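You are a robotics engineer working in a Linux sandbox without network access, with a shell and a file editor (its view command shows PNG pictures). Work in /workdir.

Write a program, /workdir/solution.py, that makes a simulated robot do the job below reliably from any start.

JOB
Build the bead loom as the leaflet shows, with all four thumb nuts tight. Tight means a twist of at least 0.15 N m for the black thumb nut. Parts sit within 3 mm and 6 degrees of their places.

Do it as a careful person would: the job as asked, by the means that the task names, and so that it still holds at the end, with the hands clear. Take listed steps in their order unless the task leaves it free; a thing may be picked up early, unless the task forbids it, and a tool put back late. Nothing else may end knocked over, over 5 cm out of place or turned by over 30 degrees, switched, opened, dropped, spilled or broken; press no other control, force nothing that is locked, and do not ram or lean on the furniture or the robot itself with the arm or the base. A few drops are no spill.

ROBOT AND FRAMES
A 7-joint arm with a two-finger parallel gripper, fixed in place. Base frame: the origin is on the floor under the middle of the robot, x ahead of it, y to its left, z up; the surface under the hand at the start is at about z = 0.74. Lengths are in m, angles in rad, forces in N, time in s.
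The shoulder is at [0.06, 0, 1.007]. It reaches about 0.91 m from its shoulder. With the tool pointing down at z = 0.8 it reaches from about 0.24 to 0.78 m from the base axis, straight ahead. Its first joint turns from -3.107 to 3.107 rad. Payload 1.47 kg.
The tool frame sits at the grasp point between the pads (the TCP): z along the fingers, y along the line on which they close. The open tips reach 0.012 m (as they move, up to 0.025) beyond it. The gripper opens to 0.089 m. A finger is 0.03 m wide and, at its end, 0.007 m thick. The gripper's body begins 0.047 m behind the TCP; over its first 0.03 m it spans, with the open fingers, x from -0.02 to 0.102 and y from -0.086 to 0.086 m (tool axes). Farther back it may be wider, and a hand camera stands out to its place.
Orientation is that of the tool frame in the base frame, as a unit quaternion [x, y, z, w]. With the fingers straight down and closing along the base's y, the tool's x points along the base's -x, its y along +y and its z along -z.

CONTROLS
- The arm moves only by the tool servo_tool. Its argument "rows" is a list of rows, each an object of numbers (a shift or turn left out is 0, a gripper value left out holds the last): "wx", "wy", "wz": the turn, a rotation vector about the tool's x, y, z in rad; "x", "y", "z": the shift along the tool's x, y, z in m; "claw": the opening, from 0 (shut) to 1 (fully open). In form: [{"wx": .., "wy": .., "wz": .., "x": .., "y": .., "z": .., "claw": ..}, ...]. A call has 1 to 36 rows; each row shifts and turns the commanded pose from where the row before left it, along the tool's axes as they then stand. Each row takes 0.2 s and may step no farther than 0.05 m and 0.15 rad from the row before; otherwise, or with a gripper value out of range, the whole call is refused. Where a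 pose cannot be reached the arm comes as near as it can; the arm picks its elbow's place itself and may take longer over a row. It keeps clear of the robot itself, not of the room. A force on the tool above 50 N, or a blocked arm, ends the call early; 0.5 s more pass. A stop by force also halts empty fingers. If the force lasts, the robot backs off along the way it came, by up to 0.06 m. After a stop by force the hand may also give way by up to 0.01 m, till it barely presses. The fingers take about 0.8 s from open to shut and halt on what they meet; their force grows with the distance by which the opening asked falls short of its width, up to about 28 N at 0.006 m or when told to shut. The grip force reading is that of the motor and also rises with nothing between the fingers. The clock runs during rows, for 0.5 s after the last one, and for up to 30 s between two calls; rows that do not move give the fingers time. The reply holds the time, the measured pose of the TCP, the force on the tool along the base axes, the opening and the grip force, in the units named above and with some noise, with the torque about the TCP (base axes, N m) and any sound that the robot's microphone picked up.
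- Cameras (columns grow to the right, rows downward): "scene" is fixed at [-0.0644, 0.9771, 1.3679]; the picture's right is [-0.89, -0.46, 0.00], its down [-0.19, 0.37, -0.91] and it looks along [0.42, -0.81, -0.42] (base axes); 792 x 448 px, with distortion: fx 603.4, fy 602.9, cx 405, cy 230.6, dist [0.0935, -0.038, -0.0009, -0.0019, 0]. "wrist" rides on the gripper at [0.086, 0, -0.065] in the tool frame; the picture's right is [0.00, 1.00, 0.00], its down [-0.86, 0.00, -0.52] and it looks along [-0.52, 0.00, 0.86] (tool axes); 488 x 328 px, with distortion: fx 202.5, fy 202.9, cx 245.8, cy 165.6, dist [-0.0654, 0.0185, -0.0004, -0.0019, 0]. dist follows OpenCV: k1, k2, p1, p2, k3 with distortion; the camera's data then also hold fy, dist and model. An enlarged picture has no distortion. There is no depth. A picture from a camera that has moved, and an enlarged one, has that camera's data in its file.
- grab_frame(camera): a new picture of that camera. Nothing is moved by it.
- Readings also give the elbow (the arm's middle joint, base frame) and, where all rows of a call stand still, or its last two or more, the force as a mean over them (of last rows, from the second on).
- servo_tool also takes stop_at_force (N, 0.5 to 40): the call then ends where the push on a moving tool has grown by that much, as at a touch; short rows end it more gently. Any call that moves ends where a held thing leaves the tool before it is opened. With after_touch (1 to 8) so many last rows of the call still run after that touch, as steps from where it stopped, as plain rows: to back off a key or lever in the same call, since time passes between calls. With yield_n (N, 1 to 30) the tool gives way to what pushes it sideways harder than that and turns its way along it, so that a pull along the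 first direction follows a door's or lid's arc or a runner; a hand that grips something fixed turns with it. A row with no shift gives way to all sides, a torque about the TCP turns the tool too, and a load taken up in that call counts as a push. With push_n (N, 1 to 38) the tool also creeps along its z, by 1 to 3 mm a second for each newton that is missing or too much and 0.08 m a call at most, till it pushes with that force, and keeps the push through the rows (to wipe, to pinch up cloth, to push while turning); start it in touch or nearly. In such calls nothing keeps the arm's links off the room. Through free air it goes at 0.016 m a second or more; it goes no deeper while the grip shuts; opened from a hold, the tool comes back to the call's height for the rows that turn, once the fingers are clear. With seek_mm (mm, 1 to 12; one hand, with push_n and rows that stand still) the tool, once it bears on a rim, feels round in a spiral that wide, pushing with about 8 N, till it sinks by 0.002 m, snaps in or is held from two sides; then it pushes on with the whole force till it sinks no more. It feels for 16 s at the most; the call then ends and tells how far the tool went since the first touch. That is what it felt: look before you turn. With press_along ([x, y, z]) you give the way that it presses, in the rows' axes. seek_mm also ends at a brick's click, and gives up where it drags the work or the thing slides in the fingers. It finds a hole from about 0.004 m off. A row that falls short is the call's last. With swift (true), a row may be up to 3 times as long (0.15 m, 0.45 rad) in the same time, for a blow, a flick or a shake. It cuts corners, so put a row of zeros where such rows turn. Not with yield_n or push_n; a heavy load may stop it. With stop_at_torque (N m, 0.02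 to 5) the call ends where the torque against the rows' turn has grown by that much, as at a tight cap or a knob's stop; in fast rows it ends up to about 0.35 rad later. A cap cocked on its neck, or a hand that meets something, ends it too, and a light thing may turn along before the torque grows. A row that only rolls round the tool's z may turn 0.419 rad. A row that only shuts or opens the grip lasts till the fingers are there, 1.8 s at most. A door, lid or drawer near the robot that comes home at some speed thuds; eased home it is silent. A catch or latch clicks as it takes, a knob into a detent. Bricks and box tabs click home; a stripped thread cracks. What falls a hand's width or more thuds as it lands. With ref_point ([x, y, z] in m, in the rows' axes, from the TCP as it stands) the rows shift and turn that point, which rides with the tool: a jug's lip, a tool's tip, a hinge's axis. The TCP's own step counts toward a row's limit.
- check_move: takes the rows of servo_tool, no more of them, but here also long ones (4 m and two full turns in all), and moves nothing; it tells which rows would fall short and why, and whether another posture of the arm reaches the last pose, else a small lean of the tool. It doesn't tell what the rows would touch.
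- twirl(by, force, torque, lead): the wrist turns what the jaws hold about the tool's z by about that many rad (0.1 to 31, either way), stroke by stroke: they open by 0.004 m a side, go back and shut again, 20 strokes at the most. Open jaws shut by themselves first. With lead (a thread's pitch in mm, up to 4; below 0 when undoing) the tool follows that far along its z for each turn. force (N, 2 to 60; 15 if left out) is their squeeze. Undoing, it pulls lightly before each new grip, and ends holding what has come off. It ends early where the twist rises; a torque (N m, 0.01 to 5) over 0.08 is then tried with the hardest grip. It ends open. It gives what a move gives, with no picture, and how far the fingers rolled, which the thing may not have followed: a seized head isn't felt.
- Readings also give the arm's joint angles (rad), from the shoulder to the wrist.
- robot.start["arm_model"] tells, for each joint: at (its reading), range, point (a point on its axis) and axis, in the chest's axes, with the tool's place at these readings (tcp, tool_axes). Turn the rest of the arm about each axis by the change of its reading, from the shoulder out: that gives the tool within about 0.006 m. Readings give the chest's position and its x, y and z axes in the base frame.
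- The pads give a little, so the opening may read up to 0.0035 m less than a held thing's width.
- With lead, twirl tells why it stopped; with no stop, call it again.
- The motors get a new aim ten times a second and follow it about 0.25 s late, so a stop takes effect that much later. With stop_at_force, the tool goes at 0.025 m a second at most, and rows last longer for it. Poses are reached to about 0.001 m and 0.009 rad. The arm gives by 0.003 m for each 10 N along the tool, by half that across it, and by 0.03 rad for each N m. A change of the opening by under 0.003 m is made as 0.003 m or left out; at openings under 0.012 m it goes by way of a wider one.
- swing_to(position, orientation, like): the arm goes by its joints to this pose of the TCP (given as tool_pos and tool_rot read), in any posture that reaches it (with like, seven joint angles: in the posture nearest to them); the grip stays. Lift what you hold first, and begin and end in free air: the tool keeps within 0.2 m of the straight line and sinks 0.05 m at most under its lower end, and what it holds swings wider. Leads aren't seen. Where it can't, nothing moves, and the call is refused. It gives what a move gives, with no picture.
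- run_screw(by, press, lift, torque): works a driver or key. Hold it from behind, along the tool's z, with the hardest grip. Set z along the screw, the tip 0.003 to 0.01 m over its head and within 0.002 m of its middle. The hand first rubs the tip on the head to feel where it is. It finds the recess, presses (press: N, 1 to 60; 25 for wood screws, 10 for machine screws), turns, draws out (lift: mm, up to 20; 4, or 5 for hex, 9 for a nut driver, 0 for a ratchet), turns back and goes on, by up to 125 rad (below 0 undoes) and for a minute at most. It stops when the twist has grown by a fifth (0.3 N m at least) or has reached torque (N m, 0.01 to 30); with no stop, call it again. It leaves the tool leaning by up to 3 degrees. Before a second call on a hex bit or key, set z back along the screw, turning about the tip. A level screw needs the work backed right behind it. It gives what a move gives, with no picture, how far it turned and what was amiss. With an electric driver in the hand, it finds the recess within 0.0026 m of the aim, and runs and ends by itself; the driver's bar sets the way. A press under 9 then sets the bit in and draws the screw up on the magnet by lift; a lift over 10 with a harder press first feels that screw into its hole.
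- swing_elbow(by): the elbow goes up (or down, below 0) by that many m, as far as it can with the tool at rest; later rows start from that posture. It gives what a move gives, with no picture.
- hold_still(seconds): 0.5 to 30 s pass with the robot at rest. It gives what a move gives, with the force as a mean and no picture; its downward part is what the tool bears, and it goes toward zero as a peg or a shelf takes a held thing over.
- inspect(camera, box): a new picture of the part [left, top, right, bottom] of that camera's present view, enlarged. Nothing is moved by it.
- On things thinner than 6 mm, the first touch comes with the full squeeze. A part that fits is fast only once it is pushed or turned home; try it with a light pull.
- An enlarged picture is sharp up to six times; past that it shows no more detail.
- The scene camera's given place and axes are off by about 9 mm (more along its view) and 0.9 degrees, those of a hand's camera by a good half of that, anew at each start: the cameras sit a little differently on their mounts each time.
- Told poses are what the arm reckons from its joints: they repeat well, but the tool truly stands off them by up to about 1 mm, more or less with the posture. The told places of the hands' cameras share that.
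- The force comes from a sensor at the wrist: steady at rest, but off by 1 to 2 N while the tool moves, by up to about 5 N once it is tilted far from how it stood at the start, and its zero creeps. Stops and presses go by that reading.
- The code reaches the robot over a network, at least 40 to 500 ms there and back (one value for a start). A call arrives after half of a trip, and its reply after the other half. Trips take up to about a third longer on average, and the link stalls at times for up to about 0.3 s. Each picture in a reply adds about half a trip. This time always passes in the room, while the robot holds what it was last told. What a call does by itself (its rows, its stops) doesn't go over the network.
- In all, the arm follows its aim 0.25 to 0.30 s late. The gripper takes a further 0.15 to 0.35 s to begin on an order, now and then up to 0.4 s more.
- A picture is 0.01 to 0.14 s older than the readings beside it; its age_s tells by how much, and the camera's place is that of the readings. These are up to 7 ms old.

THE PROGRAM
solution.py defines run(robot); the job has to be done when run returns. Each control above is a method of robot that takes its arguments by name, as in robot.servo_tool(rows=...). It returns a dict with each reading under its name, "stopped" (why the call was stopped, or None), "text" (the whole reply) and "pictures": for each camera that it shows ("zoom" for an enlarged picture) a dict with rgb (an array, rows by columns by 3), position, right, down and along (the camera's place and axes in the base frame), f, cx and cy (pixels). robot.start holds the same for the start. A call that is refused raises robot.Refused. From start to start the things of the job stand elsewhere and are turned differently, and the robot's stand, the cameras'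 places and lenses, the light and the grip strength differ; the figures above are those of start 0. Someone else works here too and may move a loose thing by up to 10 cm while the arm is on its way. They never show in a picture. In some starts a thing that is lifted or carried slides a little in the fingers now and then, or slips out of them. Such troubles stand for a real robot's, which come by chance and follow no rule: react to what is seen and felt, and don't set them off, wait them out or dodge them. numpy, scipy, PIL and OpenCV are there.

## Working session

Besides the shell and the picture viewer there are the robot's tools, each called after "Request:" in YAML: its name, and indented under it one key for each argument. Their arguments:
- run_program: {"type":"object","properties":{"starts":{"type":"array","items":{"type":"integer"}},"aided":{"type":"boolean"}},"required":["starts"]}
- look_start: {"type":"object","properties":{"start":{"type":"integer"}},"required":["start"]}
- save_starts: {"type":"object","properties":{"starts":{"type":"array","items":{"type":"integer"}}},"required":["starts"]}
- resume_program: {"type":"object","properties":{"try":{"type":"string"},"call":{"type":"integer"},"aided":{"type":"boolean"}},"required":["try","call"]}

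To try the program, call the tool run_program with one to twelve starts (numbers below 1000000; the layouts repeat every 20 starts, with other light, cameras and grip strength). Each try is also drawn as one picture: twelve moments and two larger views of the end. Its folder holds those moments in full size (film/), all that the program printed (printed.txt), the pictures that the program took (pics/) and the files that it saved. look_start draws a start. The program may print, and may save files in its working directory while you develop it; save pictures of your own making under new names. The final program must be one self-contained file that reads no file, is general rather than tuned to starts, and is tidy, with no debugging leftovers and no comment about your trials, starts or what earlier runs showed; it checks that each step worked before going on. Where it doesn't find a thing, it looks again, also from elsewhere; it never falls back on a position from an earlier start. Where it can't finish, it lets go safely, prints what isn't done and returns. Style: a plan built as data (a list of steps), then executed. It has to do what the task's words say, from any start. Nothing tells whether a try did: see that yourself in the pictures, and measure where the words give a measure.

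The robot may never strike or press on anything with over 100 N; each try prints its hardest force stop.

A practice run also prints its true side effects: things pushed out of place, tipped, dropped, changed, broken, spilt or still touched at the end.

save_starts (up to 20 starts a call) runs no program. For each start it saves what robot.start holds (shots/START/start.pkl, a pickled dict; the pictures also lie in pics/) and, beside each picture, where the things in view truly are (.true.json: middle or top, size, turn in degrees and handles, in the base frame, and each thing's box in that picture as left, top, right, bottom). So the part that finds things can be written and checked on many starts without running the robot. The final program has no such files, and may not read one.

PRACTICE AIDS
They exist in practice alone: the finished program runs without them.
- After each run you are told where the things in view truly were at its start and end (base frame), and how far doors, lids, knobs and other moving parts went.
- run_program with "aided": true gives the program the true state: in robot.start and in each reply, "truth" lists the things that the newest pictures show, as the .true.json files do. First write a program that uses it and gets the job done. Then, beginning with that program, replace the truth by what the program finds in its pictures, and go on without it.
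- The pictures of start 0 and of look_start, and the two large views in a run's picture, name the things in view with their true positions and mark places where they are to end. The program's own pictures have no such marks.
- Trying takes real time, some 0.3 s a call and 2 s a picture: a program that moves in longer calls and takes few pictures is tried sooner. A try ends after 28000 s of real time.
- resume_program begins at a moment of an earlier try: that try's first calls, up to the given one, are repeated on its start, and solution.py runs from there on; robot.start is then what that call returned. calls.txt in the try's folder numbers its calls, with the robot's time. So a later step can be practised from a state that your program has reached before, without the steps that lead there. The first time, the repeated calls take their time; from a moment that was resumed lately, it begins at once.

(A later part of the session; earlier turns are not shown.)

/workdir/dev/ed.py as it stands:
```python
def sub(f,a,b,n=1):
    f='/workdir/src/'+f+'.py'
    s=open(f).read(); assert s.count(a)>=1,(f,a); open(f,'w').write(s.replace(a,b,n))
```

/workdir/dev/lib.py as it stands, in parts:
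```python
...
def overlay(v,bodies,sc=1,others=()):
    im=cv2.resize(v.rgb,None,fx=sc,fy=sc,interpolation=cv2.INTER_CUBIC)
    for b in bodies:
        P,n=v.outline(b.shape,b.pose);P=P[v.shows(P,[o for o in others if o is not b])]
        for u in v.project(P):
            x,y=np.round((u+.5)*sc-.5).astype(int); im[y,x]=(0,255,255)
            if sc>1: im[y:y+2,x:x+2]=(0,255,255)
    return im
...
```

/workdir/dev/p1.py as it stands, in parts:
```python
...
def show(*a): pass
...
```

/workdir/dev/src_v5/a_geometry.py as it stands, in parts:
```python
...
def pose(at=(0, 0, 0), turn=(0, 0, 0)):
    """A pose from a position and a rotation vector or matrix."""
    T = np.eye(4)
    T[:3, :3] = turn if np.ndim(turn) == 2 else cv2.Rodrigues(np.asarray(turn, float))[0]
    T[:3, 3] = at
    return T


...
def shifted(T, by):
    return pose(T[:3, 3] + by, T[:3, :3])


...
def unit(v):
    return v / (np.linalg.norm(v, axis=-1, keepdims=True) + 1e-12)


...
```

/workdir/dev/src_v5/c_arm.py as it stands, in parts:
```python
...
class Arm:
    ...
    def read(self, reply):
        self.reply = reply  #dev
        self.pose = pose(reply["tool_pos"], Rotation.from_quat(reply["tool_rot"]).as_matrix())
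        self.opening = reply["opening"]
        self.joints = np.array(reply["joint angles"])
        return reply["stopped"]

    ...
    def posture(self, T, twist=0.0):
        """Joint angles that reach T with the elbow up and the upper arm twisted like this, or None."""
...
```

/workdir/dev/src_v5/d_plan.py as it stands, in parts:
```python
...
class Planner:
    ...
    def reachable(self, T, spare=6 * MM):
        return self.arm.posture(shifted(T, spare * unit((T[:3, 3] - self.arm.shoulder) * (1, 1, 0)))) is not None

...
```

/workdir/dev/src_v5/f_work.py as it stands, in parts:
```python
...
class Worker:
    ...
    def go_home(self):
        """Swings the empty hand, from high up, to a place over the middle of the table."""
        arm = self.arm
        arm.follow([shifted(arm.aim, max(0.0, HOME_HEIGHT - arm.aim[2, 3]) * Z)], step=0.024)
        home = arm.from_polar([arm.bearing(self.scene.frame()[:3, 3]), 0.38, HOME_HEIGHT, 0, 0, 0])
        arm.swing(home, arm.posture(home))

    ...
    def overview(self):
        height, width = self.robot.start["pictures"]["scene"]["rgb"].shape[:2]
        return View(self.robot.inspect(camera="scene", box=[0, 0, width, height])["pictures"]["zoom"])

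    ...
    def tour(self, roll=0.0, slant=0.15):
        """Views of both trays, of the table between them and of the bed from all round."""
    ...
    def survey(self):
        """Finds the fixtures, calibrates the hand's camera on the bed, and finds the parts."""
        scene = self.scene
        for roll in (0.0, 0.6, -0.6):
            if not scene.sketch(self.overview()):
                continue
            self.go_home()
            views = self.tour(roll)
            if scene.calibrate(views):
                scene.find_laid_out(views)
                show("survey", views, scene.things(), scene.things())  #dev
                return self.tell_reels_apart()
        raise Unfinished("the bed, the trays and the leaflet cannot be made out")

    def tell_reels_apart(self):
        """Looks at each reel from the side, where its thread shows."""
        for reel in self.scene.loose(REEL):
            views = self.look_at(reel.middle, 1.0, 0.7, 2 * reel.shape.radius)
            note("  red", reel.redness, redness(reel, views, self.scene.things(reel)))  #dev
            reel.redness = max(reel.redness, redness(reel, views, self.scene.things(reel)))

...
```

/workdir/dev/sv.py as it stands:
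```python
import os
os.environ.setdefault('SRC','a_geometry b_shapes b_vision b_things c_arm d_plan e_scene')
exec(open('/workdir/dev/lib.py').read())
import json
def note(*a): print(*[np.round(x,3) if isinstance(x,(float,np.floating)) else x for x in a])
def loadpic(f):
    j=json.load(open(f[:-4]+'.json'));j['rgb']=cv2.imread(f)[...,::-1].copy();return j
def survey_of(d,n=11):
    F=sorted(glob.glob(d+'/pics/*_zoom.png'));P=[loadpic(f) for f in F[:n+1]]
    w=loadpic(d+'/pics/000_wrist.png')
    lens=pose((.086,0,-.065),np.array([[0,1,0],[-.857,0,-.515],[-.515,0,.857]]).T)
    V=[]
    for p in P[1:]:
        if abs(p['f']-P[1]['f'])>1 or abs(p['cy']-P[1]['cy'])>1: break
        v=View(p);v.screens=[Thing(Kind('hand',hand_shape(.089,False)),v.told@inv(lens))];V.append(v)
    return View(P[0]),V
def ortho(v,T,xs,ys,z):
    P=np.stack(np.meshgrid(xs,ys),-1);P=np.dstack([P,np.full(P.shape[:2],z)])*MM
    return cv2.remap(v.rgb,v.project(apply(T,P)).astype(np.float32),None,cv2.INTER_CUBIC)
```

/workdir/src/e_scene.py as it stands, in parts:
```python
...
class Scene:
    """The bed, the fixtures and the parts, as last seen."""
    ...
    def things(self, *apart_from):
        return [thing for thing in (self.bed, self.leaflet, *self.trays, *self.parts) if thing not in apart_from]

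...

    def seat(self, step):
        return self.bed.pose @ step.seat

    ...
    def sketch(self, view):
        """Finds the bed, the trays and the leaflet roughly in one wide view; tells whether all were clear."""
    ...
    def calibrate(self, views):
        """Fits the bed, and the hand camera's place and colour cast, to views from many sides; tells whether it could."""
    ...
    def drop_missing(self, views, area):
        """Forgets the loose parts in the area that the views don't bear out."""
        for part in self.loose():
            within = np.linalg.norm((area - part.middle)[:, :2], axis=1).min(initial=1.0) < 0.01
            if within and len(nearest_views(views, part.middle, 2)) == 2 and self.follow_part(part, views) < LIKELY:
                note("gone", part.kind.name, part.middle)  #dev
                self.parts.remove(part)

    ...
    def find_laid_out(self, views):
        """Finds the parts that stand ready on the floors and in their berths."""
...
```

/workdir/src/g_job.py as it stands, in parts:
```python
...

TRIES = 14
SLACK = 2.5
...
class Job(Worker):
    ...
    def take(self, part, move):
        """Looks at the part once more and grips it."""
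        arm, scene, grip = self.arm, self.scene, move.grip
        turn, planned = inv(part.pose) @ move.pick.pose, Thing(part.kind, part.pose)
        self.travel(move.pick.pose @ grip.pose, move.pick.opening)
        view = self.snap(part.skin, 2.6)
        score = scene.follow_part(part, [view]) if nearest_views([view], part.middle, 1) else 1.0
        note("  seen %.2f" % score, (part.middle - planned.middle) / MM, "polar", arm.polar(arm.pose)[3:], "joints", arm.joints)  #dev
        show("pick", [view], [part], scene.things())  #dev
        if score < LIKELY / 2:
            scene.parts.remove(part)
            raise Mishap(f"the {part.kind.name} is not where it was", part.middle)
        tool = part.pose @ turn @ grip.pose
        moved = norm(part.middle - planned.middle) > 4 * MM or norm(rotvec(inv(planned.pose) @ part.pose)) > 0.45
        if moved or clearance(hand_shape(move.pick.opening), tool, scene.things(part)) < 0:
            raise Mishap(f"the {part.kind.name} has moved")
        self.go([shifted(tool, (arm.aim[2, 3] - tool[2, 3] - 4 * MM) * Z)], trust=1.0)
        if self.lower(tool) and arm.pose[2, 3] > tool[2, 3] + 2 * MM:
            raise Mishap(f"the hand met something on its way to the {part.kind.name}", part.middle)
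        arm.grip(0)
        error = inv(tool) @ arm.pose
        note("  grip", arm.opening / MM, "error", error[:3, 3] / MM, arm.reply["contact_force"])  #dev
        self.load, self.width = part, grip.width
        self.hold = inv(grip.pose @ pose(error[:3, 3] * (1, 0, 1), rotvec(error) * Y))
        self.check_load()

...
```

Request:
run_program:
  starts: [102,103,104,105,106,107,108,109,110,112,113,117]

```text
start 102: the program ran to its end; ended at 683 s after 361 calls; force stops 0; side effects: none; picture: runs/019_start102/film.png
truly, at the start (base frame, m): loom bed middle [0.53, 0.346, 0.773], turned 149.0 degrees; loom post middle [0.236, 0.58, 0.767], turned -45.0 degrees; loom post middle [0.285, 0.53, 0.767], turned 135.0 degrees; warp roller middle [0.287, 0.616, 0.755], turned -135.0 degrees; red warp comb middle [0.346, 0.654, 0.776], turned 45.0 degrees; reel pin middle [0.406, 0.593, 0.774], turned -45.0 degrees; red thread reel middle [0.356, 0.544, 0.76], turned -45.0 degrees; loom post middle [0.645, 0.12, 0.767], turned 121.0 degrees; loom post middle [0.776, 0.039, 0.767], turned -167.0 degrees; warp roller middle [0.734, 0.168, 0.755], turned -135.0 degrees; red warp comb middle [0.793, 0.206, 0.776], turned 45.0 degrees; reel pin middle [0.853, 0.147, 0.774], turned -45.0 degrees; white thread reel middle [0.804, 0.097, 0.76], turned -45.0 degrees; black thumb nut middle [0.195, 0.539, 0.753], turned -45.0 degrees; black thumb nut middle [0.244, 0.489, 0.753], turned -45.0 degrees; black thumb nut middle [0.734, 0.007, 0.753], turned 58.0 degrees
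truly, at the end (base frame, m): loom bed middle [0.526, 0.345, 0.773], turned 148.0 degrees; loom post middle [0.385, 0.385, 0.774], turned 148.0 degrees; loom post middle [0.427, 0.453, 0.774], turned 148.0 degrees; warp roller middle [0.412, 0.415, 0.785], turned 148.0 degrees; red warp comb middle [0.445, 0.394, 0.777], turned -32.0 degrees; reel pin middle [0.529, 0.284, 0.773], turned -76.0 degrees; red thread reel middle [0.529, 0.284, 0.773], turned -62.0 degrees; loom post middle [0.667, 0.305, 0.774], turned -32.0 degrees; loom post middle [0.625, 0.237, 0.774], turned -32.0 degrees; warp roller middle [0.641, 0.275, 0.785], turned -32.0 degrees; red warp comb middle [0.606, 0.294, 0.777], turned 149.0 degrees; reel pin middle [0.469, 0.321, 0.773], turned -59.0 degrees; white thread reel middle [0.469, 0.322, 0.773], turned -1.0 degrees; black thumb nut middle [0.379, 0.389, 0.811], turned -68.0 degrees; black thumb nut middle [0.421, 0.457, 0.811], turned -58.0 degrees; black thumb nut middle [0.631, 0.233, 0.811], turned 143.0 degrees
The loom is built.

start 103: the program ran to its end; ended at 1358 s after 567 calls; force stops 0; side effects: none; picture: runs/019_start103/film.png
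truly, at the start (base frame, m): loom bed middle [0.467, 0.462, 0.773], turned -42.0 degrees; loom post middle [0.158, 0.653, 0.767], turned -45.0 degrees; loom post middle [0.207, 0.603, 0.767], turned 135.0 degrees; warp roller middle [0.208, 0.689, 0.755], turned -135.0 degrees; red warp comb middle [0.267, 0.727, 0.776], turned 45.0 degrees; reel pin middle [0.327, 0.667, 0.774], turned -45.0 degrees; red thread reel middle [0.233, 0.547, 0.76], turned 11.0 degrees; loom post middle [0.6, 0.181, 0.767], turned 134.0 degrees; loom post middle [0.702, 0.128, 0.767], turned -150.0 degrees; warp roller middle [0.654, 0.231, 0.755], turned -123.0 degrees; red warp comb middle [0.704, 0.28, 0.776], turned 57.0 degrees; reel pin middle [0.775, 0.234, 0.774], turned -33.0 degrees; white thread reel middle [0.737, 0.175, 0.76], turned -33.0 degrees; black thumb nut middle [0.117, 0.612, 0.753], turned -45.0 degrees; black thumb nut middle [0.166, 0.562, 0.753], turned -45.0 degrees; black thumb nut middle [0.512, 0.204, 0.748], turned -73.0 degrees
truly, at the end (base frame, m): loom bed middle [0.471, 0.459, 0.773], turned -41.0 degrees; loom post middle [0.391, 0.582, 0.774], turned 139.0 degrees; loom post middle [0.338, 0.523, 0.774], turned 139.0 degrees; warp roller middle [0.37, 0.548, 0.785], turned 138.0 degrees; red warp comb middle [0.4, 0.523, 0.777], turned -41.0 degrees; reel pin middle [0.53, 0.473, 0.773], turned -77.0 degrees; red thread reel middle [0.477, 0.52, 0.773], turned -65.0 degrees; loom post middle [0.549, 0.336, 0.774], turned -41.0 degrees; loom post middle [0.603, 0.396, 0.774], turned -42.0 degrees; warp roller middle [0.572, 0.371, 0.785], turned -42.0 degrees; red warp comb middle [0.542, 0.397, 0.777], turned -42.0 degrees; reel pin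 middle [0.477, 0.52, 0.773], turned 4.0 degrees; white thread reel middle [0.53, 0.474, 0.773], turned 0.0 degrees; black thumb nut middle [0.386, 0.587, 0.811], turned -71.0 degrees; black thumb nut middle [0.333, 0.527, 0.811], turned -48.0 degrees; black thumb nut middle [0.555, 0.332, 0.811], turned -79.0 degrees
The loom is built.

start 104: the program ran to its end; ended at 37 s after 17 calls; force stops 0; side effects: none; picture: runs/019_start104/film.png
truly, at the start (base frame, m): loom bed middle [0.339, 0.351, 0.773], turned -94.0 degrees; loom post middle [0.077, 0.589, 0.767], turned -44.0 degrees; loom post middle [0.166, 0.642, 0.767], turned -27.0 degrees; warp roller middle [0.127, 0.626, 0.755], turned -134.0 degrees; red warp comb middle [0.185, 0.665, 0.776], turned 46.0 degrees; reel pin middle [0.247, 0.606, 0.774], turned -44.0 degrees; red thread reel middle [0.173, 0.514, 0.76], turned 133.0 degrees; loom post middle [0.547, 0.095, 0.767], turned -161.0 degrees; loom post middle [0.452, 0.118, 0.762], turned 64.0 degrees; warp roller middle [0.59, 0.158, 0.755], turned -131.0 degrees; red warp comb middle [0.647, 0.2, 0.776], turned 49.0 degrees; reel pin middle [0.711, 0.145, 0.774], turned -41.0 degrees; white thread reel middle [0.497, 0.057, 0.76], turned 178.0 degrees; black thumb nut middle [0.024, 0.56, 0.753], turned -65.0 degrees; black thumb nut middle [0.097, 0.495, 0.753], turned 71.0 degrees; black thumb nut middle [0.634, 0.027, 0.753], turned -84.0 degrees
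truly, at the end (base frame, m): loom bed middle [0.339, 0.351, 0.773], turned -94.0 degrees; loom post middle [0.077, 0.589, 0.767], turned -44.0 degrees; loom post middle [0.166, 0.642, 0.767], turned -27.0 degrees; warp roller middle [0.127, 0.626, 0.755], turned -134.0 degrees; red warp comb middle [0.185, 0.665, 0.776], turned 46.0 degrees; reel pin middle [0.247, 0.606, 0.774], turned -44.0 degrees; red thread reel middle [0.173, 0.514, 0.76], turned 133.0 degrees; loom post middle [0.547, 0.095, 0.767], turned -161.0 degrees; loom post middle [0.452, 0.118, 0.762], turned 64.0 degrees; warp roller middle [0.59, 0.158, 0.755], turned -131.0 degrees; red warp comb middle [0.647, 0.2, 0.776], turned 49.0 degrees; reel pin middle [0.711, 0.145, 0.774], turned -41.0 degrees; white thread reel middle [0.497, 0.057, 0.76], turned 178.0 degrees; black thumb nut middle [0.024, 0.56, 0.753], turned -65.0 degrees; black thumb nut middle [0.097, 0.495, 0.753], turned 71.0 degrees; black thumb nut middle [0.634, 0.027, 0.753], turned -84.0 degrees
Stopped: the place is out of reach
Not done: post 1, post 2, post 3, post 4, roller 1, roller 2, thumb nut 1, thumb nut 2, thumb nut 3, thumb nut 4, comb 1, comb 2, pin 1, pin 2, red reel, white reel

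start 105: the program ran to its end; ended at 1337 s after 639 calls; force stops 0; side effects: none; picture: runs/019_start105/film.png
truly, at the start (base frame, m): loom bed middle [0.548, 0.283, 0.773], turned -58.0 degrees; loom post middle [0.43, 0.47, 0.762], turned 71.0 degrees; loom post middle [0.278, 0.462, 0.767], turned 135.0 degrees; warp roller middle [0.279, 0.548, 0.755], turned -135.0 degrees; red warp comb middle [0.338, 0.585, 0.776], turned 45.0 degrees; reel pin middle [0.398, 0.525, 0.774], turned -45.0 degrees; red thread reel middle [0.286, 0.395, 0.76], turned 127.0 degrees; loom post middle [0.648, 0.049, 0.767], turned 42.0 degrees; loom post middle [0.732, -0.016, 0.767], turned 141.0 degrees; warp roller middle [0.724, 0.07, 0.755], turned -129.0 degrees; red warp comb middle [0.778, 0.114, 0.776], turned 51.0 degrees; reel pin middle [0.845, 0.061, 0.774], turned -39.0 degrees; white thread reel middle [0.801, 0.006, 0.76], turned -39.0 degrees; black thumb nut middle [0.223, 0.487, 0.753], turned 0.0 degrees; black thumb nut middle [0.237, 0.421, 0.753], turned -45.0 degrees; black thumb nut middle [0.641, -0.017, 0.753], turned -39.0 degrees
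truly, at the end (base frame, m): loom bed middle [0.551, 0.279, 0.773], turned -58.0 degrees; loom post middle [0.443, 0.378, 0.774], turned 121.0 degrees; loom post middle [0.51, 0.42, 0.774], turned 122.0 degrees; warp roller middle [0.481, 0.393, 0.785], turned 122.0 degrees; red warp comb middle [0.601, 0.199, 0.777], turned 122.0 degrees; reel pin middle [0.575, 0.335, 0.773], turned 107.0 degrees; red thread reel middle [0.574, 0.336, 0.773], turned 69.0 degrees; loom post middle [0.591, 0.138, 0.774], turned -58.0 degrees; loom post middle [0.659, 0.179, 0.774], turned -58.0 degrees; warp roller middle [0.622, 0.165, 0.785], turned -58.0 degrees; red warp comb middle [0.501, 0.36, 0.777], turned 122.0 degrees; reel pin middle [0.611, 0.275, 0.773], turned -17.0 degrees; white thread reel middle [0.611, 0.275, 0.773], turned -6.0 degrees; black thumb nut middle [0.507, 0.426, 0.811], turned -28.0 degrees; black thumb nut middle [0.439, 0.384, 0.811], turned -68.0 degrees; black thumb nut middle [0.594, 0.132, 0.811], turned -38.0 degrees
The loom is built.

start 106: the program ran to its end; ended at 1301 s after 543 calls; force stops 0; side effects: none; picture: runs/019_start106/film.png
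truly, at the start (base frame, m): loom bed middle [0.385, 0.304, 0.773], turned 96.0 degrees; loom post middle [0.12, 0.55, 0.767], turned -48.0 degrees; loom post middle [0.167, 0.498, 0.767], turned 132.0 degrees; warp roller middle [0.173, 0.583, 0.755], turned -138.0 degrees; red warp comb middle [0.234, 0.618, 0.776], turned 42.0 degrees; reel pin middle [0.291, 0.554, 0.774], turned -48.0 degrees; red thread reel middle [0.238, 0.508, 0.76], turned -48.0 degrees; loom post middle [0.562, 0.098, 0.767], turned 134.0 degrees; loom post middle [0.612, 0.039, 0.767], turned 122.0 degrees; warp roller middle [0.632, 0.122, 0.755], turned -148.0 degrees; red warp comb middle [0.699, 0.146, 0.776], turned 32.0 degrees; reel pin middle [0.744, 0.074, 0.774], turned -58.0 degrees; white thread reel middle [0.664, 0.039, 0.76], turned -40.0 degrees; black thumb nut middle [0.077, 0.512, 0.753], turned -48.0 degrees; black thumb nut middle [0.124, 0.459, 0.753], turned -48.0 degrees; black thumb nut middle [0.535, 0.041, 0.753], turned 13.0 degrees
truly, at the end (base frame, m): loom bed middle [0.383, 0.293, 0.773], turned 97.0 degrees; loom post middle [0.326, 0.429, 0.774], turned 97.0 degrees; loom post middle [0.404, 0.439, 0.774], turned 97.0 degrees; warp roller middle [0.367, 0.426, 0.785], turned 97.0 degrees; red warp comb middle [0.55, 0.249, 0.769], turned 60.0 degrees; reel pin middle [0.337, 0.252, 0.773], turned -82.0 degrees; red thread reel middle [0.337, 0.252, 0.773], turned -84.0 degrees; loom post middle [0.44, 0.158, 0.774], turned -83.0 degrees; loom post middle [0.361, 0.149, 0.774], turned -83.0 degrees; warp roller middle [0.399, 0.16, 0.785], turned -83.0 degrees; red warp comb middle [0.394, 0.199, 0.777], turned 97.0 degrees; reel pin middle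 [0.329, 0.323, 0.774], turned -2.0 degrees; white thread reel middle [0.33, 0.323, 0.773], turned 12.0 degrees; black thumb nut middle [0.325, 0.435, 0.811], turned -42.0 degrees; black thumb nut middle [0.404, 0.445, 0.811], turned -21.0 degrees; black thumb nut middle [0.441, 0.151, 0.811], turned 19.0 degrees
UNFINISHED comb 2: too many tries
Not done: comb 2

start 107: the program ran to its end; ended at 1078 s after 471 calls; force stops 0; side effects: none; picture: runs/019_start107/film.png
truly, at the start (base frame, m): loom bed middle [0.475, 0.21, 0.773], turned -145.0 degrees; loom post middle [0.215, 0.462, 0.767], turned 56.0 degrees; loom post middle [0.243, 0.426, 0.767], turned 135.0 degrees; warp roller middle [0.244, 0.512, 0.755], turned -135.0 degrees; red warp comb middle [0.303, 0.55, 0.776], turned 45.0 degrees; reel pin middle [0.363, 0.49, 0.774], turned -45.0 degrees; red thread reel middle [0.387, 0.41, 0.755], turned 133.0 degrees; loom post middle [0.569, 0.054, 0.762], turned -138.0 degrees; loom post middle [0.768, -0.02, 0.767], turned -124.0 degrees; warp roller middle [0.689, 0.037, 0.755], turned -136.0 degrees; red warp comb middle [0.748, 0.075, 0.776], turned 44.0 degrees; reel pin middle [0.808, 0.014, 0.774], turned -46.0 degrees; white thread reel middle [0.694, -0.116, 0.76], turned 33.0 degrees; black thumb nut middle [0.16, 0.472, 0.753], turned -47.0 degrees; black thumb nut middle [0.202, 0.385, 0.753], turned -45.0 degrees; black thumb nut middle [0.596, -0.039, 0.753], turned -46.0 degrees
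truly, at the end (base frame, m): loom bed middle [0.476, 0.21, 0.773], turned -145.0 degrees; loom post middle [0.385, 0.096, 0.774], turned -145.0 degrees; loom post middle [0.338, 0.161, 0.774], turned -145.0 degrees; warp roller middle [0.367, 0.131, 0.785], turned 35.0 degrees; red warp comb middle [0.399, 0.155, 0.777], turned -145.0 degrees; reel pin middle [0.476, 0.148, 0.773], turned -116.0 degrees; red thread reel middle [0.534, 0.188, 0.773], turned -3.0 degrees; loom post middle [0.569, 0.324, 0.774], turned 35.0 degrees; loom post middle [0.615, 0.259, 0.774], turned 35.0 degrees; warp roller middle [0.587, 0.287, 0.785], turned -145.0 degrees; red warp comb middle [0.554, 0.264, 0.777], turned 35.0 degrees; reel pin middle [0.534, 0.189, 0.773], turned -23.0 degrees; white thread reel middle [0.476, 0.149, 0.773], turned 97.0 degrees; black thumb nut middle [0.379, 0.091, 0.811], turned -130.0 degrees; black thumb nut middle [0.332, 0.157, 0.811], turned -83.0 degrees; black thumb nut middle [0.574, 0.328, 0.811], turned -10.0 degrees
The loom is built.

start 108: the program ran to its end; ended at 1220 s after 585 calls; force stops 0; side effects: none; picture: runs/019_start108/film.png
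truly, at the start (base frame, m): loom bed middle [0.498, 0.255, 0.773], turned -118.0 degrees; loom post middle [0.182, 0.541, 0.767], turned -84.0 degrees; loom post middle [0.233, 0.513, 0.767], turned 132.0 degrees; warp roller middle [0.238, 0.599, 0.755], turned -138.0 degrees; red warp comb middle [0.298, 0.634, 0.776], turned 42.0 degrees; reel pin middle [0.356, 0.572, 0.774], turned -48.0 degrees; red thread reel middle [0.363, 0.374, 0.755], turned 143.0 degrees; loom post middle [0.671, 0.213, 0.762], turned -131.0 degrees; loom post middle [0.605, 0.027, 0.767], turned -59.0 degrees; warp roller middle [0.693, 0.108, 0.755], turned -137.0 degrees; red warp comb middle [0.753, 0.144, 0.776], turned 43.0 degrees; reel pin middle [0.811, 0.082, 0.774], turned -47.0 degrees; white thread reel middle [0.789, 0.045, 0.76], turned -134.0 degrees; black thumb nut middle [0.419, 0.504, 0.748], turned -168.0 degrees; black thumb nut middle [0.19, 0.474, 0.753], turned -48.0 degrees; black thumb nut middle [0.699, -0.053, 0.753], turned 55.0 degrees
truly, at the end (base frame, m): loom bed middle [0.497, 0.253, 0.773], turned -118.0 degrees; loom post middle [0.466, 0.11, 0.774], turned -118.0 degrees; loom post middle [0.394, 0.148, 0.774], turned -118.0 degrees; warp roller middle [0.433, 0.135, 0.785], turned 62.0 degrees; red warp comb middle [0.452, 0.169, 0.777], turned -118.0 degrees; reel pin middle [0.557, 0.261, 0.773], turned 128.0 degrees; red thread reel middle [0.557, 0.261, 0.773], turned 130.0 degrees; loom post middle [0.528, 0.397, 0.774], turned 62.0 degrees; loom post middle [0.598, 0.359, 0.774], turned 62.0 degrees; warp roller middle [0.56, 0.372, 0.785], turned -118.0 degrees; red warp comb middle [0.542, 0.337, 0.777], turned 62.0 degrees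; reel pin middle [0.524, 0.199, 0.773], turned -14.0 degrees; white thread reel middle [0.524, 0.198, 0.773], turned -117.0 degrees; black thumb nut middle [0.531, 0.403, 0.811], turned -166.0 degrees; black thumb nut middle [0.462, 0.104, 0.811], turned -54.0 degrees; black thumb nut middle [0.392, 0.141, 0.811], turned 170.0 degrees
The loom is built.

start 109: the program ran to its end; ended at 1132 s after 501 calls; force stops 0; side effects: none; picture: runs/019_start109/film.png
truly, at the start (base frame, m): loom bed middle [0.452, 0.39, 0.773], turned -45.0 degrees; loom post middle [0.172, 0.639, 0.767], turned -139.0 degrees; loom post middle [0.243, 0.568, 0.767], turned 135.0 degrees; warp roller middle [0.244, 0.654, 0.755], turned -135.0 degrees; red warp comb middle [0.303, 0.692, 0.776], turned 45.0 degrees; reel pin middle [0.363, 0.631, 0.774], turned -45.0 degrees; red thread reel middle [0.299, 0.576, 0.76], turned 148.0 degrees; loom post middle [0.574, 0.202, 0.762], turned 167.0 degrees; loom post middle [0.692, 0.018, 0.767], turned 163.0 degrees; warp roller middle [0.704, 0.176, 0.755], turned -136.0 degrees; red warp comb middle [0.764, 0.212, 0.776], turned 44.0 degrees; reel pin middle [0.823, 0.151, 0.774], turned -46.0 degrees; white thread reel middle [0.744, 0.058, 0.76], turned -78.0 degrees; black thumb nut middle [0.152, 0.576, 0.753], turned -45.0 degrees; black thumb nut middle [0.237, 0.486, 0.753], turned 128.0 degrees; black thumb nut middle [0.491, 0.194, 0.748], turned 5.0 degrees
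truly, at the end (base frame, m): loom bed middle [0.457, 0.389, 0.773], turned -46.0 degrees; loom post middle [0.386, 0.517, 0.774], turned 135.0 degrees; loom post middle [0.329, 0.461, 0.774], turned 135.0 degrees; warp roller middle [0.363, 0.484, 0.785], turned 134.0 degrees; red warp comb middle [0.524, 0.321, 0.777], turned -46.0 degrees; reel pin middle [0.468, 0.449, 0.773], turned -23.0 degrees; red thread reel middle [0.468, 0.448, 0.773], turned 99.0 degrees; loom post middle [0.527, 0.26, 0.774], turned -46.0 degrees; loom post middle [0.584, 0.316, 0.774], turned -46.0 degrees; warp roller middle [0.55, 0.293, 0.785], turned -45.0 degrees; red warp comb middle [0.391, 0.457, 0.777], turned 135.0 degrees; reel pin middle [0.517, 0.399, 0.773], turned -90.0 degrees; white thread reel middle [0.517, 0.399, 0.773], turned 12.0 degrees; black thumb nut middle [0.382, 0.522, 0.811], turned -55.0 degrees; black thumb nut middle [0.325, 0.466, 0.811], turned 82.0 degrees; black thumb nut middle [0.532, 0.255, 0.811], turned 7.0 degrees
The loom is built.

start 110: the program ran to its end; ended at 1243 s after 550 calls; force stops 0; side effects: none; picture: runs/019_start110/film.png
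truly, at the start (base frame, m): loom bed middle [0.504, -0.107, 0.773], turned 96.0 degrees; loom post middle [0.429, 0.259, 0.767], turned 92.0 degrees; loom post middle [0.418, 0.17, 0.767], turned 91.0 degrees; warp roller middle [0.478, 0.231, 0.755], turned -179.0 degrees; red warp comb middle [0.547, 0.217, 0.776], turned 1.0 degrees; reel pin middle [0.548, 0.132, 0.774], turned -89.0 degrees; red thread reel middle [0.484, 0.109, 0.76], turned 120.0 degrees; loom post middle [0.425, -0.399, 0.767], turned -97.0 degrees; loom post middle [0.364, -0.282, 0.762], turned -23.0 degrees; warp roller middle [0.484, -0.417, 0.755], turned 173.0 degrees; red warp comb middle [0.551, -0.44, 0.776], turned -7.0 degrees; reel pin middle [0.54, -0.524, 0.774], turned -97.0 degrees; white thread reel middle [0.42, -0.461, 0.76], turned -5.0 degrees; black thumb nut middle [0.38, 0.266, 0.753], turned 133.0 degrees; black thumb nut middle [0.375, 0.19, 0.753], turned 164.0 degrees; black thumb nut middle [0.354, -0.361, 0.753], turned -65.0 degrees
truly, at the end (base frame, m): loom bed middle [0.5, -0.106, 0.773], turned 96.0 degrees; loom post middle [0.446, 0.03, 0.774], turned 96.0 degrees; loom post middle [0.525, 0.038, 0.774], turned 96.0 degrees; warp roller middle [0.487, 0.027, 0.785], turned 96.0 degrees; red warp comb middle [0.489, -0.012, 0.777], turned 95.0 degrees; reel pin middle [0.454, -0.146, 0.773], turned -106.0 degrees; red thread reel middle [0.454, -0.146, 0.773], turned 90.0 degrees; loom post middle [0.475, -0.251, 0.774], turned -84.0 degrees; loom post middle [0.554, -0.242, 0.774], turned -84.0 degrees; warp roller middle [0.513, -0.239, 0.785], turned -83.0 degrees; red warp comb middle [0.509, -0.201, 0.777], turned -84.0 degrees; reel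 pin middle [0.446, -0.077, 0.773], turned -66.0 degrees; white thread reel middle [0.446, -0.076, 0.773], turned 23.0 degrees; black thumb nut middle [0.445, 0.037, 0.811], turned 49.0 degrees; black thumb nut middle [0.524, 0.045, 0.811], turned 132.0 degrees; black thumb nut middle [0.554, -0.249, 0.811], turned -45.0 degrees
The loom is built.

start 112: the program ran to its end; ended at 1032 s after 488 calls; force stops 0; side effects: none; picture: runs/019_start112/film.png
truly, at the start (base frame, m): loom bed middle [0.497, 0.321, 0.773], turned -43.0 degrees; loom post middle [0.177, 0.552, 0.767], turned -111.0 degrees; loom post middle [0.289, 0.37, 0.762], turned 0.0 degrees; warp roller middle [0.244, 0.583, 0.755], turned -135.0 degrees; red warp comb middle [0.303, 0.621, 0.776], turned 45.0 degrees; reel pin middle [0.363, 0.561, 0.774], turned -45.0 degrees; red thread reel middle [0.278, 0.445, 0.76], turned -164.0 degrees; loom post middle [0.656, 0.198, 0.762], turned -135.0 degrees; loom post middle [0.701, -0.031, 0.767], turned -67.0 degrees; warp roller middle [0.696, 0.111, 0.755], turned -139.0 degrees; red warp comb middle [0.758, 0.144, 0.776], turned 41.0 degrees; reel pin middle [0.813, 0.08, 0.774], turned -49.0 degrees; white thread reel middle [0.738, 0.024, 0.76], turned 65.0 degrees; black thumb nut middle [0.238, 0.518, 0.753], turned 173.0 degrees; black thumb nut middle [0.202, 0.456, 0.753], turned -45.0 degrees; black thumb nut middle [0.537, 0.088, 0.748], turned -142.0 degrees
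truly, at the end (base frame, m): loom bed middle [0.499, 0.322, 0.773], turned -43.0 degrees; loom post middle [0.423, 0.448, 0.774], turned 136.0 degrees; loom post middle [0.368, 0.39, 0.774], turned 137.0 degrees; warp roller middle [0.402, 0.415, 0.785], turned 137.0 degrees; red warp comb middle [0.43, 0.388, 0.777], turned -43.0 degrees; reel pin middle [0.508, 0.382, 0.773], turned -126.0 degrees; red thread reel middle [0.508, 0.382, 0.773], turned -177.0 degrees; loom post middle [0.574, 0.196, 0.774], turned -43.0 degrees; loom post middle [0.628, 0.254, 0.774], turned -43.0 degrees; warp roller middle [0.596, 0.23, 0.785], turned -43.0 degrees; red warp comb middle [0.568, 0.258, 0.777], turned -43.0 degrees; reel pin middle [0.558, 0.335, 0.773], turned -28.0 degrees; white thread reel middle [0.558, 0.335, 0.773], turned 99.0 degrees; black thumb nut middle [0.419, 0.453, 0.811], turned 147.0 degrees; black thumb nut middle [0.364, 0.395, 0.811], turned -73.0 degrees; black thumb nut middle [0.579, 0.191, 0.811], turned -81.0 degrees
The loom is built.

start 113: the program ran to its end; ended at 1687 s after 760 calls; force stops 0; side effects: none; picture: runs/019_start113/film.png
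truly, at the start (base frame, m): loom bed middle [0.555, 0.381, 0.773], turned -37.0 degrees; loom post middle [0.326, 0.405, 0.762], turned -64.0 degrees; loom post middle [0.275, 0.544, 0.767], turned 135.0 degrees; warp roller middle [0.275, 0.63, 0.755], turned -135.0 degrees; red warp comb middle [0.334, 0.668, 0.776], turned 45.0 degrees; reel pin middle [0.394, 0.608, 0.774], turned -45.0 degrees; red thread reel middle [0.311, 0.504, 0.76], turned 18.0 degrees; loom post middle [0.662, 0.084, 0.767], turned -175.0 degrees; loom post middle [0.693, 0.047, 0.767], turned -11.0 degrees; warp roller middle [0.722, 0.16, 0.755], turned -135.0 degrees; red warp comb middle [0.782, 0.197, 0.776], turned 45.0 degrees; reel pin middle [0.841, 0.137, 0.774], turned -45.0 degrees; white thread reel middle [0.81, 0.074, 0.76], turned 139.0 degrees; black thumb nut middle [0.184, 0.552, 0.753], turned -45.0 degrees; black thumb nut middle [0.234, 0.502, 0.753], turned -45.0 degrees; black thumb nut middle [0.548, 0.147, 0.748], turned -134.0 degrees
truly, at the end (base frame, m): loom bed middle [0.555, 0.379, 0.773], turned -37.0 degrees; loom post middle [0.419, 0.431, 0.774], turned 143.0 degrees; loom post middle [0.466, 0.495, 0.774], turned 143.0 degrees; warp roller middle [0.448, 0.46, 0.785], turned 144.0 degrees; red warp comb middle [0.48, 0.436, 0.777], turned 143.0 degrees; reel pin middle [0.613, 0.398, 0.773], turned 166.0 degrees; red thread reel middle [0.556, 0.44, 0.773], turned -130.0 degrees; loom post middle [0.645, 0.262, 0.774], turned -37.0 degrees; loom post middle [0.692, 0.327, 0.774], turned -37.0 degrees; warp roller middle [0.663, 0.299, 0.785], turned -36.0 degrees; red warp comb middle [0.632, 0.322, 0.777], turned 143.0 degrees; reel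 pin middle [0.557, 0.44, 0.773], turned 42.0 degrees; white thread reel middle [0.613, 0.398, 0.773], turned 178.0 degrees; black thumb nut middle [0.46, 0.499, 0.811], turned -64.0 degrees; black thumb nut middle [0.413, 0.435, 0.811], turned -59.0 degrees; black thumb nut middle [0.65, 0.258, 0.811], turned -127.0 degrees
The loom is built.

start 117: the program ran to its end; ended at 848 s after 428 calls; force stops 0; side effects: none; picture: runs/019_start117/film.png
truly, at the start (base frame, m): loom bed middle [0.443, -0.151, 0.773], turned 178.0 degrees; loom post middle [0.422, 0.256, 0.767], turned 16.0 degrees; loom post middle [0.412, 0.186, 0.767], turned 72.0 degrees; warp roller middle [0.489, 0.226, 0.755], turned 179.0 degrees; red warp comb middle [0.558, 0.21, 0.776], turned -1.0 degrees; reel pin middle [0.556, 0.125, 0.774], turned -91.0 degrees; red thread reel middle [0.471, 0.127, 0.76], turned -15.0 degrees; loom post middle [0.411, -0.349, 0.767], turned -49.0 degrees; loom post middle [0.331, -0.431, 0.767], turned 55.0 degrees; warp roller middle [0.47, -0.39, 0.755], turned 175.0 degrees; red warp comb middle [0.537, -0.411, 0.776], turned -5.0 degrees; reel pin middle [0.529, -0.496, 0.774], turned -95.0 degrees; white thread reel middle [0.392, -0.506, 0.76], turned 29.0 degrees; black thumb nut middle [0.367, 0.216, 0.753], turned -2.0 degrees; black thumb nut middle [0.369, 0.169, 0.753], turned -91.0 degrees; black thumb nut middle [0.47, -0.489, 0.753], turned 131.0 degrees
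truly, at the end (base frame, m): loom bed middle [0.441, -0.153, 0.773], turned 178.0 degrees; loom post middle [0.299, -0.187, 0.774], turned 178.0 degrees; loom post middle [0.302, -0.108, 0.774], turned 178.0 degrees; warp roller middle [0.307, -0.147, 0.785], turned -2.0 degrees; red warp comb middle [0.346, -0.15, 0.777], turned 178.0 degrees; reel pin middle [0.404, -0.202, 0.773], turned -119.0 degrees; red thread reel middle [0.475, -0.205, 0.773], turned -75.0 degrees; loom post middle [0.584, -0.119, 0.774], turned -2.0 degrees; loom post middle [0.581, -0.198, 0.774], turned -2.0 degrees; warp roller middle [0.576, -0.159, 0.785], turned 177.0 degrees; red warp comb middle [0.536, -0.157, 0.777], turned -2.0 degrees; reel pin middle [0.474, -0.205, 0.773], turned -66.0 degrees; white thread reel middle [0.404, -0.201, 0.773], turned 56.0 degrees; black thumb nut middle [0.295, -0.108, 0.811], turned -33.0 degrees; black thumb nut middle [0.59, -0.119, 0.811], turned -143.0 degrees; black thumb nut middle [0.587, -0.199, 0.811], turned -171.0 degrees
The loom is built.
```

```bash
cd /workdir; cat runs/019_start104/log.txt | cut -c1-200; cat runs/019_start104/calls.txt | tr '\n' ';'; export OMP_NUM_THREADS=1; cat > /tmp/s.py <<'EOF'
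exec(open('/workdir/dev/sv.py').read())
d='/workdir/runs/019_start104';o,V=survey_of(d);sc=Scene();sc.sketch(o)
for t in sc.things(): print(t.kind.name,t.middle,np.degrees(np.arctan2(t.pose[1,0],t.pose[0,0])))
a=overlay(o,sc.things(),1)
b=np.hstack([cv2.resize(v.rgb,(198,133)) for v in (V+V)[:4]])
cv2.imwrite('/workdir/pics/c.png',np.vstack([cv2.resize(a,(792,448)),b])[...,::-1])
EOF
python /tmp/s.py
```

```text
000 sketch [0.52 0.38 0.5  0.74]
000 END 36.9 ['post 1', 'post 2', 'post 3', 'post 4', 'roller 1', 'roller 2', 'thumb nut 1', 'thumb nut 2', 'thumb nut 3', 'thumb nut 4', 'comb 1', 'comb 2', 'pin 1', 'pin 2', 'red reel', 'white reel'
1 0.2 s inspect;2 11.7 s servo_tool;3 15.5 s swing_to;4 18.4 s servo_tool;5 19.7 s swing_to;6 20.1 s inspect;7 21.8 s servo_tool;8 22.2 s inspect;9 24.7 s servo_tool;10 25.1 s inspect;11 29.4 s servo_tool;12 31.2 s swing_to;13 31.5 s inspect;14 33.9 s servo_tool;15 35.4 s swing_to;16 35.7 s inspect;17 36.9 s servo_tool;sketch [0.525 0.377 0.5   0.742]
bed [0.31  0.34  0.773] 86.4
leaflet [0.526 0.509 0.868] 44.383940091600756
green tray [0.1   0.58  0.748] 46.95652173913044
blue tray [0.56  0.11  0.748] 46.95652173913044
```

View /workdir/pics/c.png

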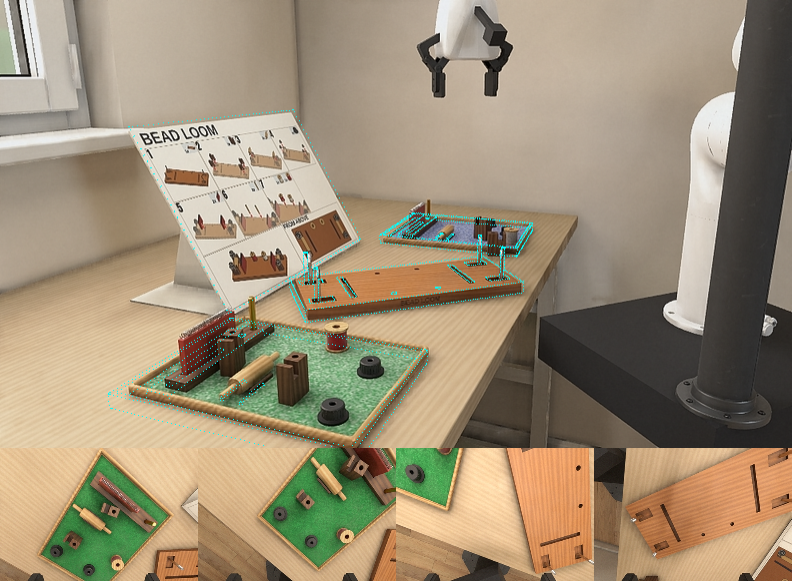

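```bash
cd /workdir && python - <<'EOF'
exec(open('dev/ed.py').read())
sub('d_plan','''        return self.arm.posture(shifted(T, spare * unit((T[:3, 3] - self.arm.shoulder) * (1, 1, 0)))) is not None''',
'''        """Whether the arm reaches T, with so much to spare both outward and inward."""
        outward = unit((T[:3, 3] - self.arm.shoulder) * (1, 1, 0))
        return all(self.arm.posture(shifted(T, by * outward)) is not None for by in {spare, -spare})''')
sub('f_work','''            if not scene.sketch(self.overview()):
                continue
            self.go_home()
            views = self.tour(roll)
            if scene.calibrate(views):
                scene.find_laid_out(views)
                show("survey", views, scene.things(), scene.things())  #dev
                return self.tell_reels_apart()
''','''            if not scene.sketch(self.overview()):
                continue
            with contextlib.suppress(Mishap):
                self.go_home()
                views = self.tour(roll)
                if scene.calibrate(views):
                    scene.find_laid_out(views)
                    show("survey", views, scene.things(), scene.things())  #dev
                    return self.tell_reels_apart()
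''')
sub('e_scene','''    def seat(self, step):''','''    def forget(self, part):
        self.parts = [other for other in self.parts if other is not part]

    def seat(self, step):''')
import re,glob
for f in glob.glob('src/*.py'):
    s=open(f).read();t=s.replace('scene.parts.remove(part)','scene.forget(part)').replace('self.parts.remove(part)','self.forget(part)')
    if t!=s: open(f,'w').write(t)
EOF
grep -n "remove" src/*.py; for s in 102 103 105 106 107 108 109 110 112 113 117; do echo "--- $s"; awk '/== comb 1/,/END/' runs/019_start$s/log.txt | grep -E "==|MISHAP|move |tug |DROP|claim|UNFIN" | awk '{ if ($1=="==") printf "\n %s%s:", $2,$3; else if ($2=="move") printf " %s%s>%s", ($3=="True"?"F":"m"),$5,$6; else if ($2=="tug") printf " tug(%s)", ($3=="None"?"none":(index($0,"True")?"top":"side")); else if ($2=="MISHAP") { if (index($0,"not in the fingers")) printf " !lost"; else if (index($0,"has moved")) printf " !moved"; else if (index($0,"seated")) printf " !unseated"; else if (index($0,"not go")) printf " !nogo"; else printf " !(%s %s %s %s %s %s)", $3,$4,$5,$6,$7,$8}; if ($2=="DROP"||$2=="claim"||$2=="UNFINISHED") printf " %s", $2 }' | grep -vE ": F0>0$"; done
```

```text
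--- 102

 pin2: F0>0 DROP !lost F0>0
 review682.8:
--- 103

 comb1: F0>0 DROP !lost m0>0 !moved m0>0 F0>0
 comb2: F0>0 DROP !lost m2>1 m1>0 F0>0
 pin1: F0>0 DROP !lost F0>0
 pin2: tug(top) m1>1 !(the hand met something on its) m1>1 !(the hand met something on its) tug(top) m1>1 F1>0
 review1357.1:
--- 105

 comb1: F0>0 DROP !lost F0>0
 comb2: tug(side) tug(top) tug(side) m2>2 DROP !lost m2>1 m1>0 F0>0
 pin1: F0>0 DROP !lost m1>1 F1>0 !lost m1>1 F1>0
 pin2: F0>0 DROP !lost F0>0
 redreel: F0>0 DROP !lost F1>0
 review1336.4:
--- 106

 comb2: F0>0 DROP !lost tug(top) tug(side) !(stopped in row 12: the force) tug(top) tug(top) tug(side) tug(top) m2>2 m2>1 m1>0 UNFINISHED
 review1300.2:
--- 107

 comb2: F0>0 DROP !lost F0>0
 pin2: F0>0 DROP !lost F1>0 !lost F1>0
 redreel: F0>0 !nogo F0>0
 review1077.4:
--- 108

 comb2: F0>0 DROP !lost m2>1 m1>0 F0>0
 pin1: F0>0 DROP !lost F1>0 !unseated F1>0
 review1219.2:
--- 109

 comb1: F0>0 DROP !lost F0>0
 comb2: tug(side) tug(top) m2>1 DROP !lost m2>2 m2>1 m1>0 F0>0
 review1131.7:
--- 110

 comb1: F0>0 DROP !lost m2>2 m2>1 m1>0 F0>0
 comb2: F0>0 DROP !lost m2>1 F1>0
 pin1: F0>0 DROP !lost F0>0
 pin2: F0>0 DROP !lost F1>0
 whitereel: F0>0 DROP !lost F0>0
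 review1242.3:
--- 112

 comb2: F0>0 DROP !lost m2>1 m1>0 F0>0
 pin1: F0>0 DROP !lost m1>1 F1>0 !lost F1>0
 review1031.2:
--- 113

 comb1: F0>0 DROP !lost m2>1 m1>0 F0>0
 comb2: F0>0 DROP !lost tug(side) m2>1 m1>0 F0>0
 pin1: F0>0 DROP !lost m1>1 !lost m1>1 !(the hand met something on its) m1>1 !lost F0>0
 pin2: tug(side) tug(side) m1>1 F1>0 !lost F1>0 !lost F1>0 !lost F1>0
 redreel: F0>0 DROP !lost m1>0 F0>0
 review1686.3:
--- 117

 comb1: F0>0 DROP !lost F0>0
 pin2: F0>0 DROP !lost F0>0
 redreel: F0>0 DROP !lost F0>0
 review848.0:
```

```bash
cd /workdir && for s in 105 107 112 113; do echo "--- $s"; awk '/== pin 1/,/== red/' runs/019_start$s/log.txt | grep -A7 -E "move True rest 1 0|move False rest 1 1" | grep -E "move|seen|grip|STOP|MISHAP|held" | sed 's/; the commanded.*one//; s/joints.*//' | cut -c1-150 | grep -B4 "MISHAP"; done
```

```text
--- 105
--- 107
086   move True rest 1 0 cost 2.1 5.1 2.2 width 0.008 0.022 0.016
086   seen 0.68 [-0.49  0.12 -0.75] polar [-0.67  0.18  1.81] 
087   grip 7.9 error [ 0.49  0.83 -0.77] [-0.2, -0.9, -0.2]
087   STOP stopped in row 9: the held thing left the tool [0.46 0.35 0.89] [ 0.84  0.57  0.06  1.5  -0.38  1.48  1.37] 0.0 [-0.5, -0.3, -0.6]
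087   MISHAP the pin is not in the fingers [0.46 0.33 0.85] 813.5
--- 112
--- 113
118   move False rest 1 1 cost 2.4 2.2 1.6 width 0.008 0.022 0.016
118   seen 0.63 [-0.17 -0.34 -0.03] polar [-0.03 -0.17  0.38] 
119   grip 7.5 error [-0.53  0.13 -0.49] [0.3, 0.6, 0.7]
119   STOP stopped in row 3: the held thing left the tool [0.54 0.51 0.8 ] [ 0.86  0.86 -0.05  1.31  0.01  0.79  0.38] 0.0 [0.1, 0.5, -0.5]
119   MISHAP the pin is not in the fingers [0.54 0.51 0.77] 1031.9
125   move False rest 1 1 cost 3.0 1.9 1.4 width 0.008 0.022 0.016
125   seen 0.65 [-0.1  -0.05 -0.03] polar [-0.07 -0.17  0.4 ] 
126   MISHAP the hand met something on its way to the pin [0.54 0.52 0.74] 1071.6
129   move False rest 1 1 cost 3.0 1.8 1.4 width 0.008 0.022 0.016
129   seen 0.66 [-0.33 -0.3  -0.01] polar [-0.07 -0.15  0.43] 
130   grip 0.0 error [ 1.63 -0.57 -3.87] [0.0, 1.0, 4.6]
130   MISHAP the pin is not in the fingers [0.54 0.52 0.74] 1100.6
--
154   held 0.93 best 0.93 [-0.97  0.57  0.02] [-0.05 -0.78  0.27]
160   move True rest 1 0 cost 3.5 4.8 7.9 width 0.008 0.022 0.016
160   seen 0.71 [-0.11  0.24 -0.05] polar [-0.67  0.19 -1.28] 
161   grip 0.0 error [0.42 0.55 0.07] [0.4, 0.3, -0.3]
161   MISHAP the pin is not in the fingers [0.23 0.55 0.75] 1354.3
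167   move True rest 1 0 cost 3.5 6.1 7.9 width 0.008 0.013 0.016
167   seen 0.71 [-0.55  0.31 -0.05] polar [-0.67  0.17 -1.32] 
168   grip 0.0 error [-2.2   0.93 -3.26] [-0.3, 0.5, 3.8]
168   MISHAP the pin is not in the fingers [0.26 0.61 0.75] 1387.1
```

```bash
cd /workdir && sed -i 's/^TRIES = 14/TRIES = 20/' src/g_job.py && for f in src/*.py; do grep -v '#dev$' $f | awk -v f=$f 'length>120 {print f": "$0}'; done
```

```text
src/b_shapes.py:         past = np.array([np.hypot(columns[0] - x, columns[1] - y) - radius, np.maximum(z0 - columns[2], columns[2] - z1)])
src/b_things.py:         return [pose(spot) @ spin @ self.resting(self.rests[rest][0] + tilt * X) for tilt in tilts for spin in SPINS[::2]]
src/b_things.py: TRAYS = [Kind("green tray", TRAY, [(-0.45, -0.45)], hue_spread=0.22), Kind("blue tray", TRAY, [(-0.15, 0.32)], hue_spread=0.22)]
src/b_things.py:                           holes=[(0, 0, z, 4.65) for z in (0, 30)], spacing=2), [(0.22, -0.36), (0.09, -0.11), (1.05, -0.03), (0.8, -0.1)],
src/b_things.py:     *(Step(f"comb {i}", COMB, at_mm(95 * end, 0, 8), (10, 6), push=10, way_in=INTO_SLOT) for i, end in enumerate(ENDS, 1)),
src/b_vision.py:         rays = np.c_[(np.c_[columns.ravel(), rows.ravel()] - self.middle) / self.focal, np.ones(rows.size)] @ self.camera[:3, :3].T
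src/b_vision.py:         """How thick edges and the right hue lie round each point, whatever the thing's pose; nan where it is not seen."""
src/d_plan.py:     for (frame, width), tilt, aside, bite in itertools.product(kind.pinches, range(-180, 180, 10), (0, -10, 10), kind.bites):
src/d_plan.py:         tips = up[..., 3] + tip_reach(widths) * up[..., 2] - 0.015 * abs(up[..., 0]) - (widths / 2 + 0.009) * abs(up[..., 1])
src/d_plan.py:         possible = ((lean < 1.45) & (roll < 2.95) & (pitch < 0.8) & (np.linalg.norm(wrist, axis=-1) < WRIST_REACH - spare)
src/d_plan.py:         return np.where(possible, (lean / 0.4) ** 2 + lean + (roll / 2) ** 4 + roll / 20 + 4 * np.maximum(pitch, 0) ** 3, np.inf)
src/d_plan.py:         for turn, less, nearer in sorted(changes, key=lambda change: 1.5 * abs(change[1] - 0.02) + change[2] - change[0]):
src/d_plan.py:             side = flat(*target, bearing) @ pose(turn=-nearer * Y) @ flat(0, 0, 0, -roll * turn) @ pose(turn=(slant - less) * Y)
src/e_scene.py:                 if np.any(np.all(abs(apply(inv(self.bed.pose), part.skin)[:, :2]) < BED.shape.blocks[0, :2, 1], axis=1))]
src/e_scene.py:         spots = [spot for spot in map(self.on_floor, self.area(0.02)) if spot[2] > lowest and apply(back, spot)[0] > -0.11]
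src/e_scene.py:         """Fits the bed, and the hand camera's place and colour cast, to views from many sides; tells whether it could."""
src/e_scene.py:             return np.mean(np.concatenate([view.tint(tray.kind)[view.pixels(top[view.shows(top)])] for view in views] + [[0.5]]))
src/e_scene.py:                 score, T = best_of(scan(close, stances, floor, 3 * MM) for floor in self.floors(spot)) if close else (0, None)
src/e_scene.py:         level += [(likeness(clues, T)[0], T) for T in self.niches(kind) if norm((apply(T, kind.shape.middle) - spot)[:2]) < 0.03]
src/f_work.py:             raise Mishap(f"the {part.kind.name} is not in the fingers", apply(self.arm.pose @ self.hold, part.shape.middle))
src/g_job.py: SLIDES = [pose((x * MM, 0, z * MM), swing * Y) for x in (0, -4, 4) for z in (0, 5, 10) for swing in (0, -0.15, 0.15, -0.35, 0.35)]
src/g_job.py:         self.lower(shifted(self.arm.aim, -(self.height(step) + below) * MM * Z), [(mark + below) * MM for mark in marks], force)
src/g_job.py:             self.go([above((self.arm.aim - above(2))[2, 3] / MM), above(step.rims[0] + 10)], step=0.005, stop_at_force=8)
src/g_job.py:         tool = self.planner.turning_pose(on_stud @ from_above(5.5) @ pose(-tip_reach(NUT_WIDTH) * Z), self.scene.leaflet)
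```

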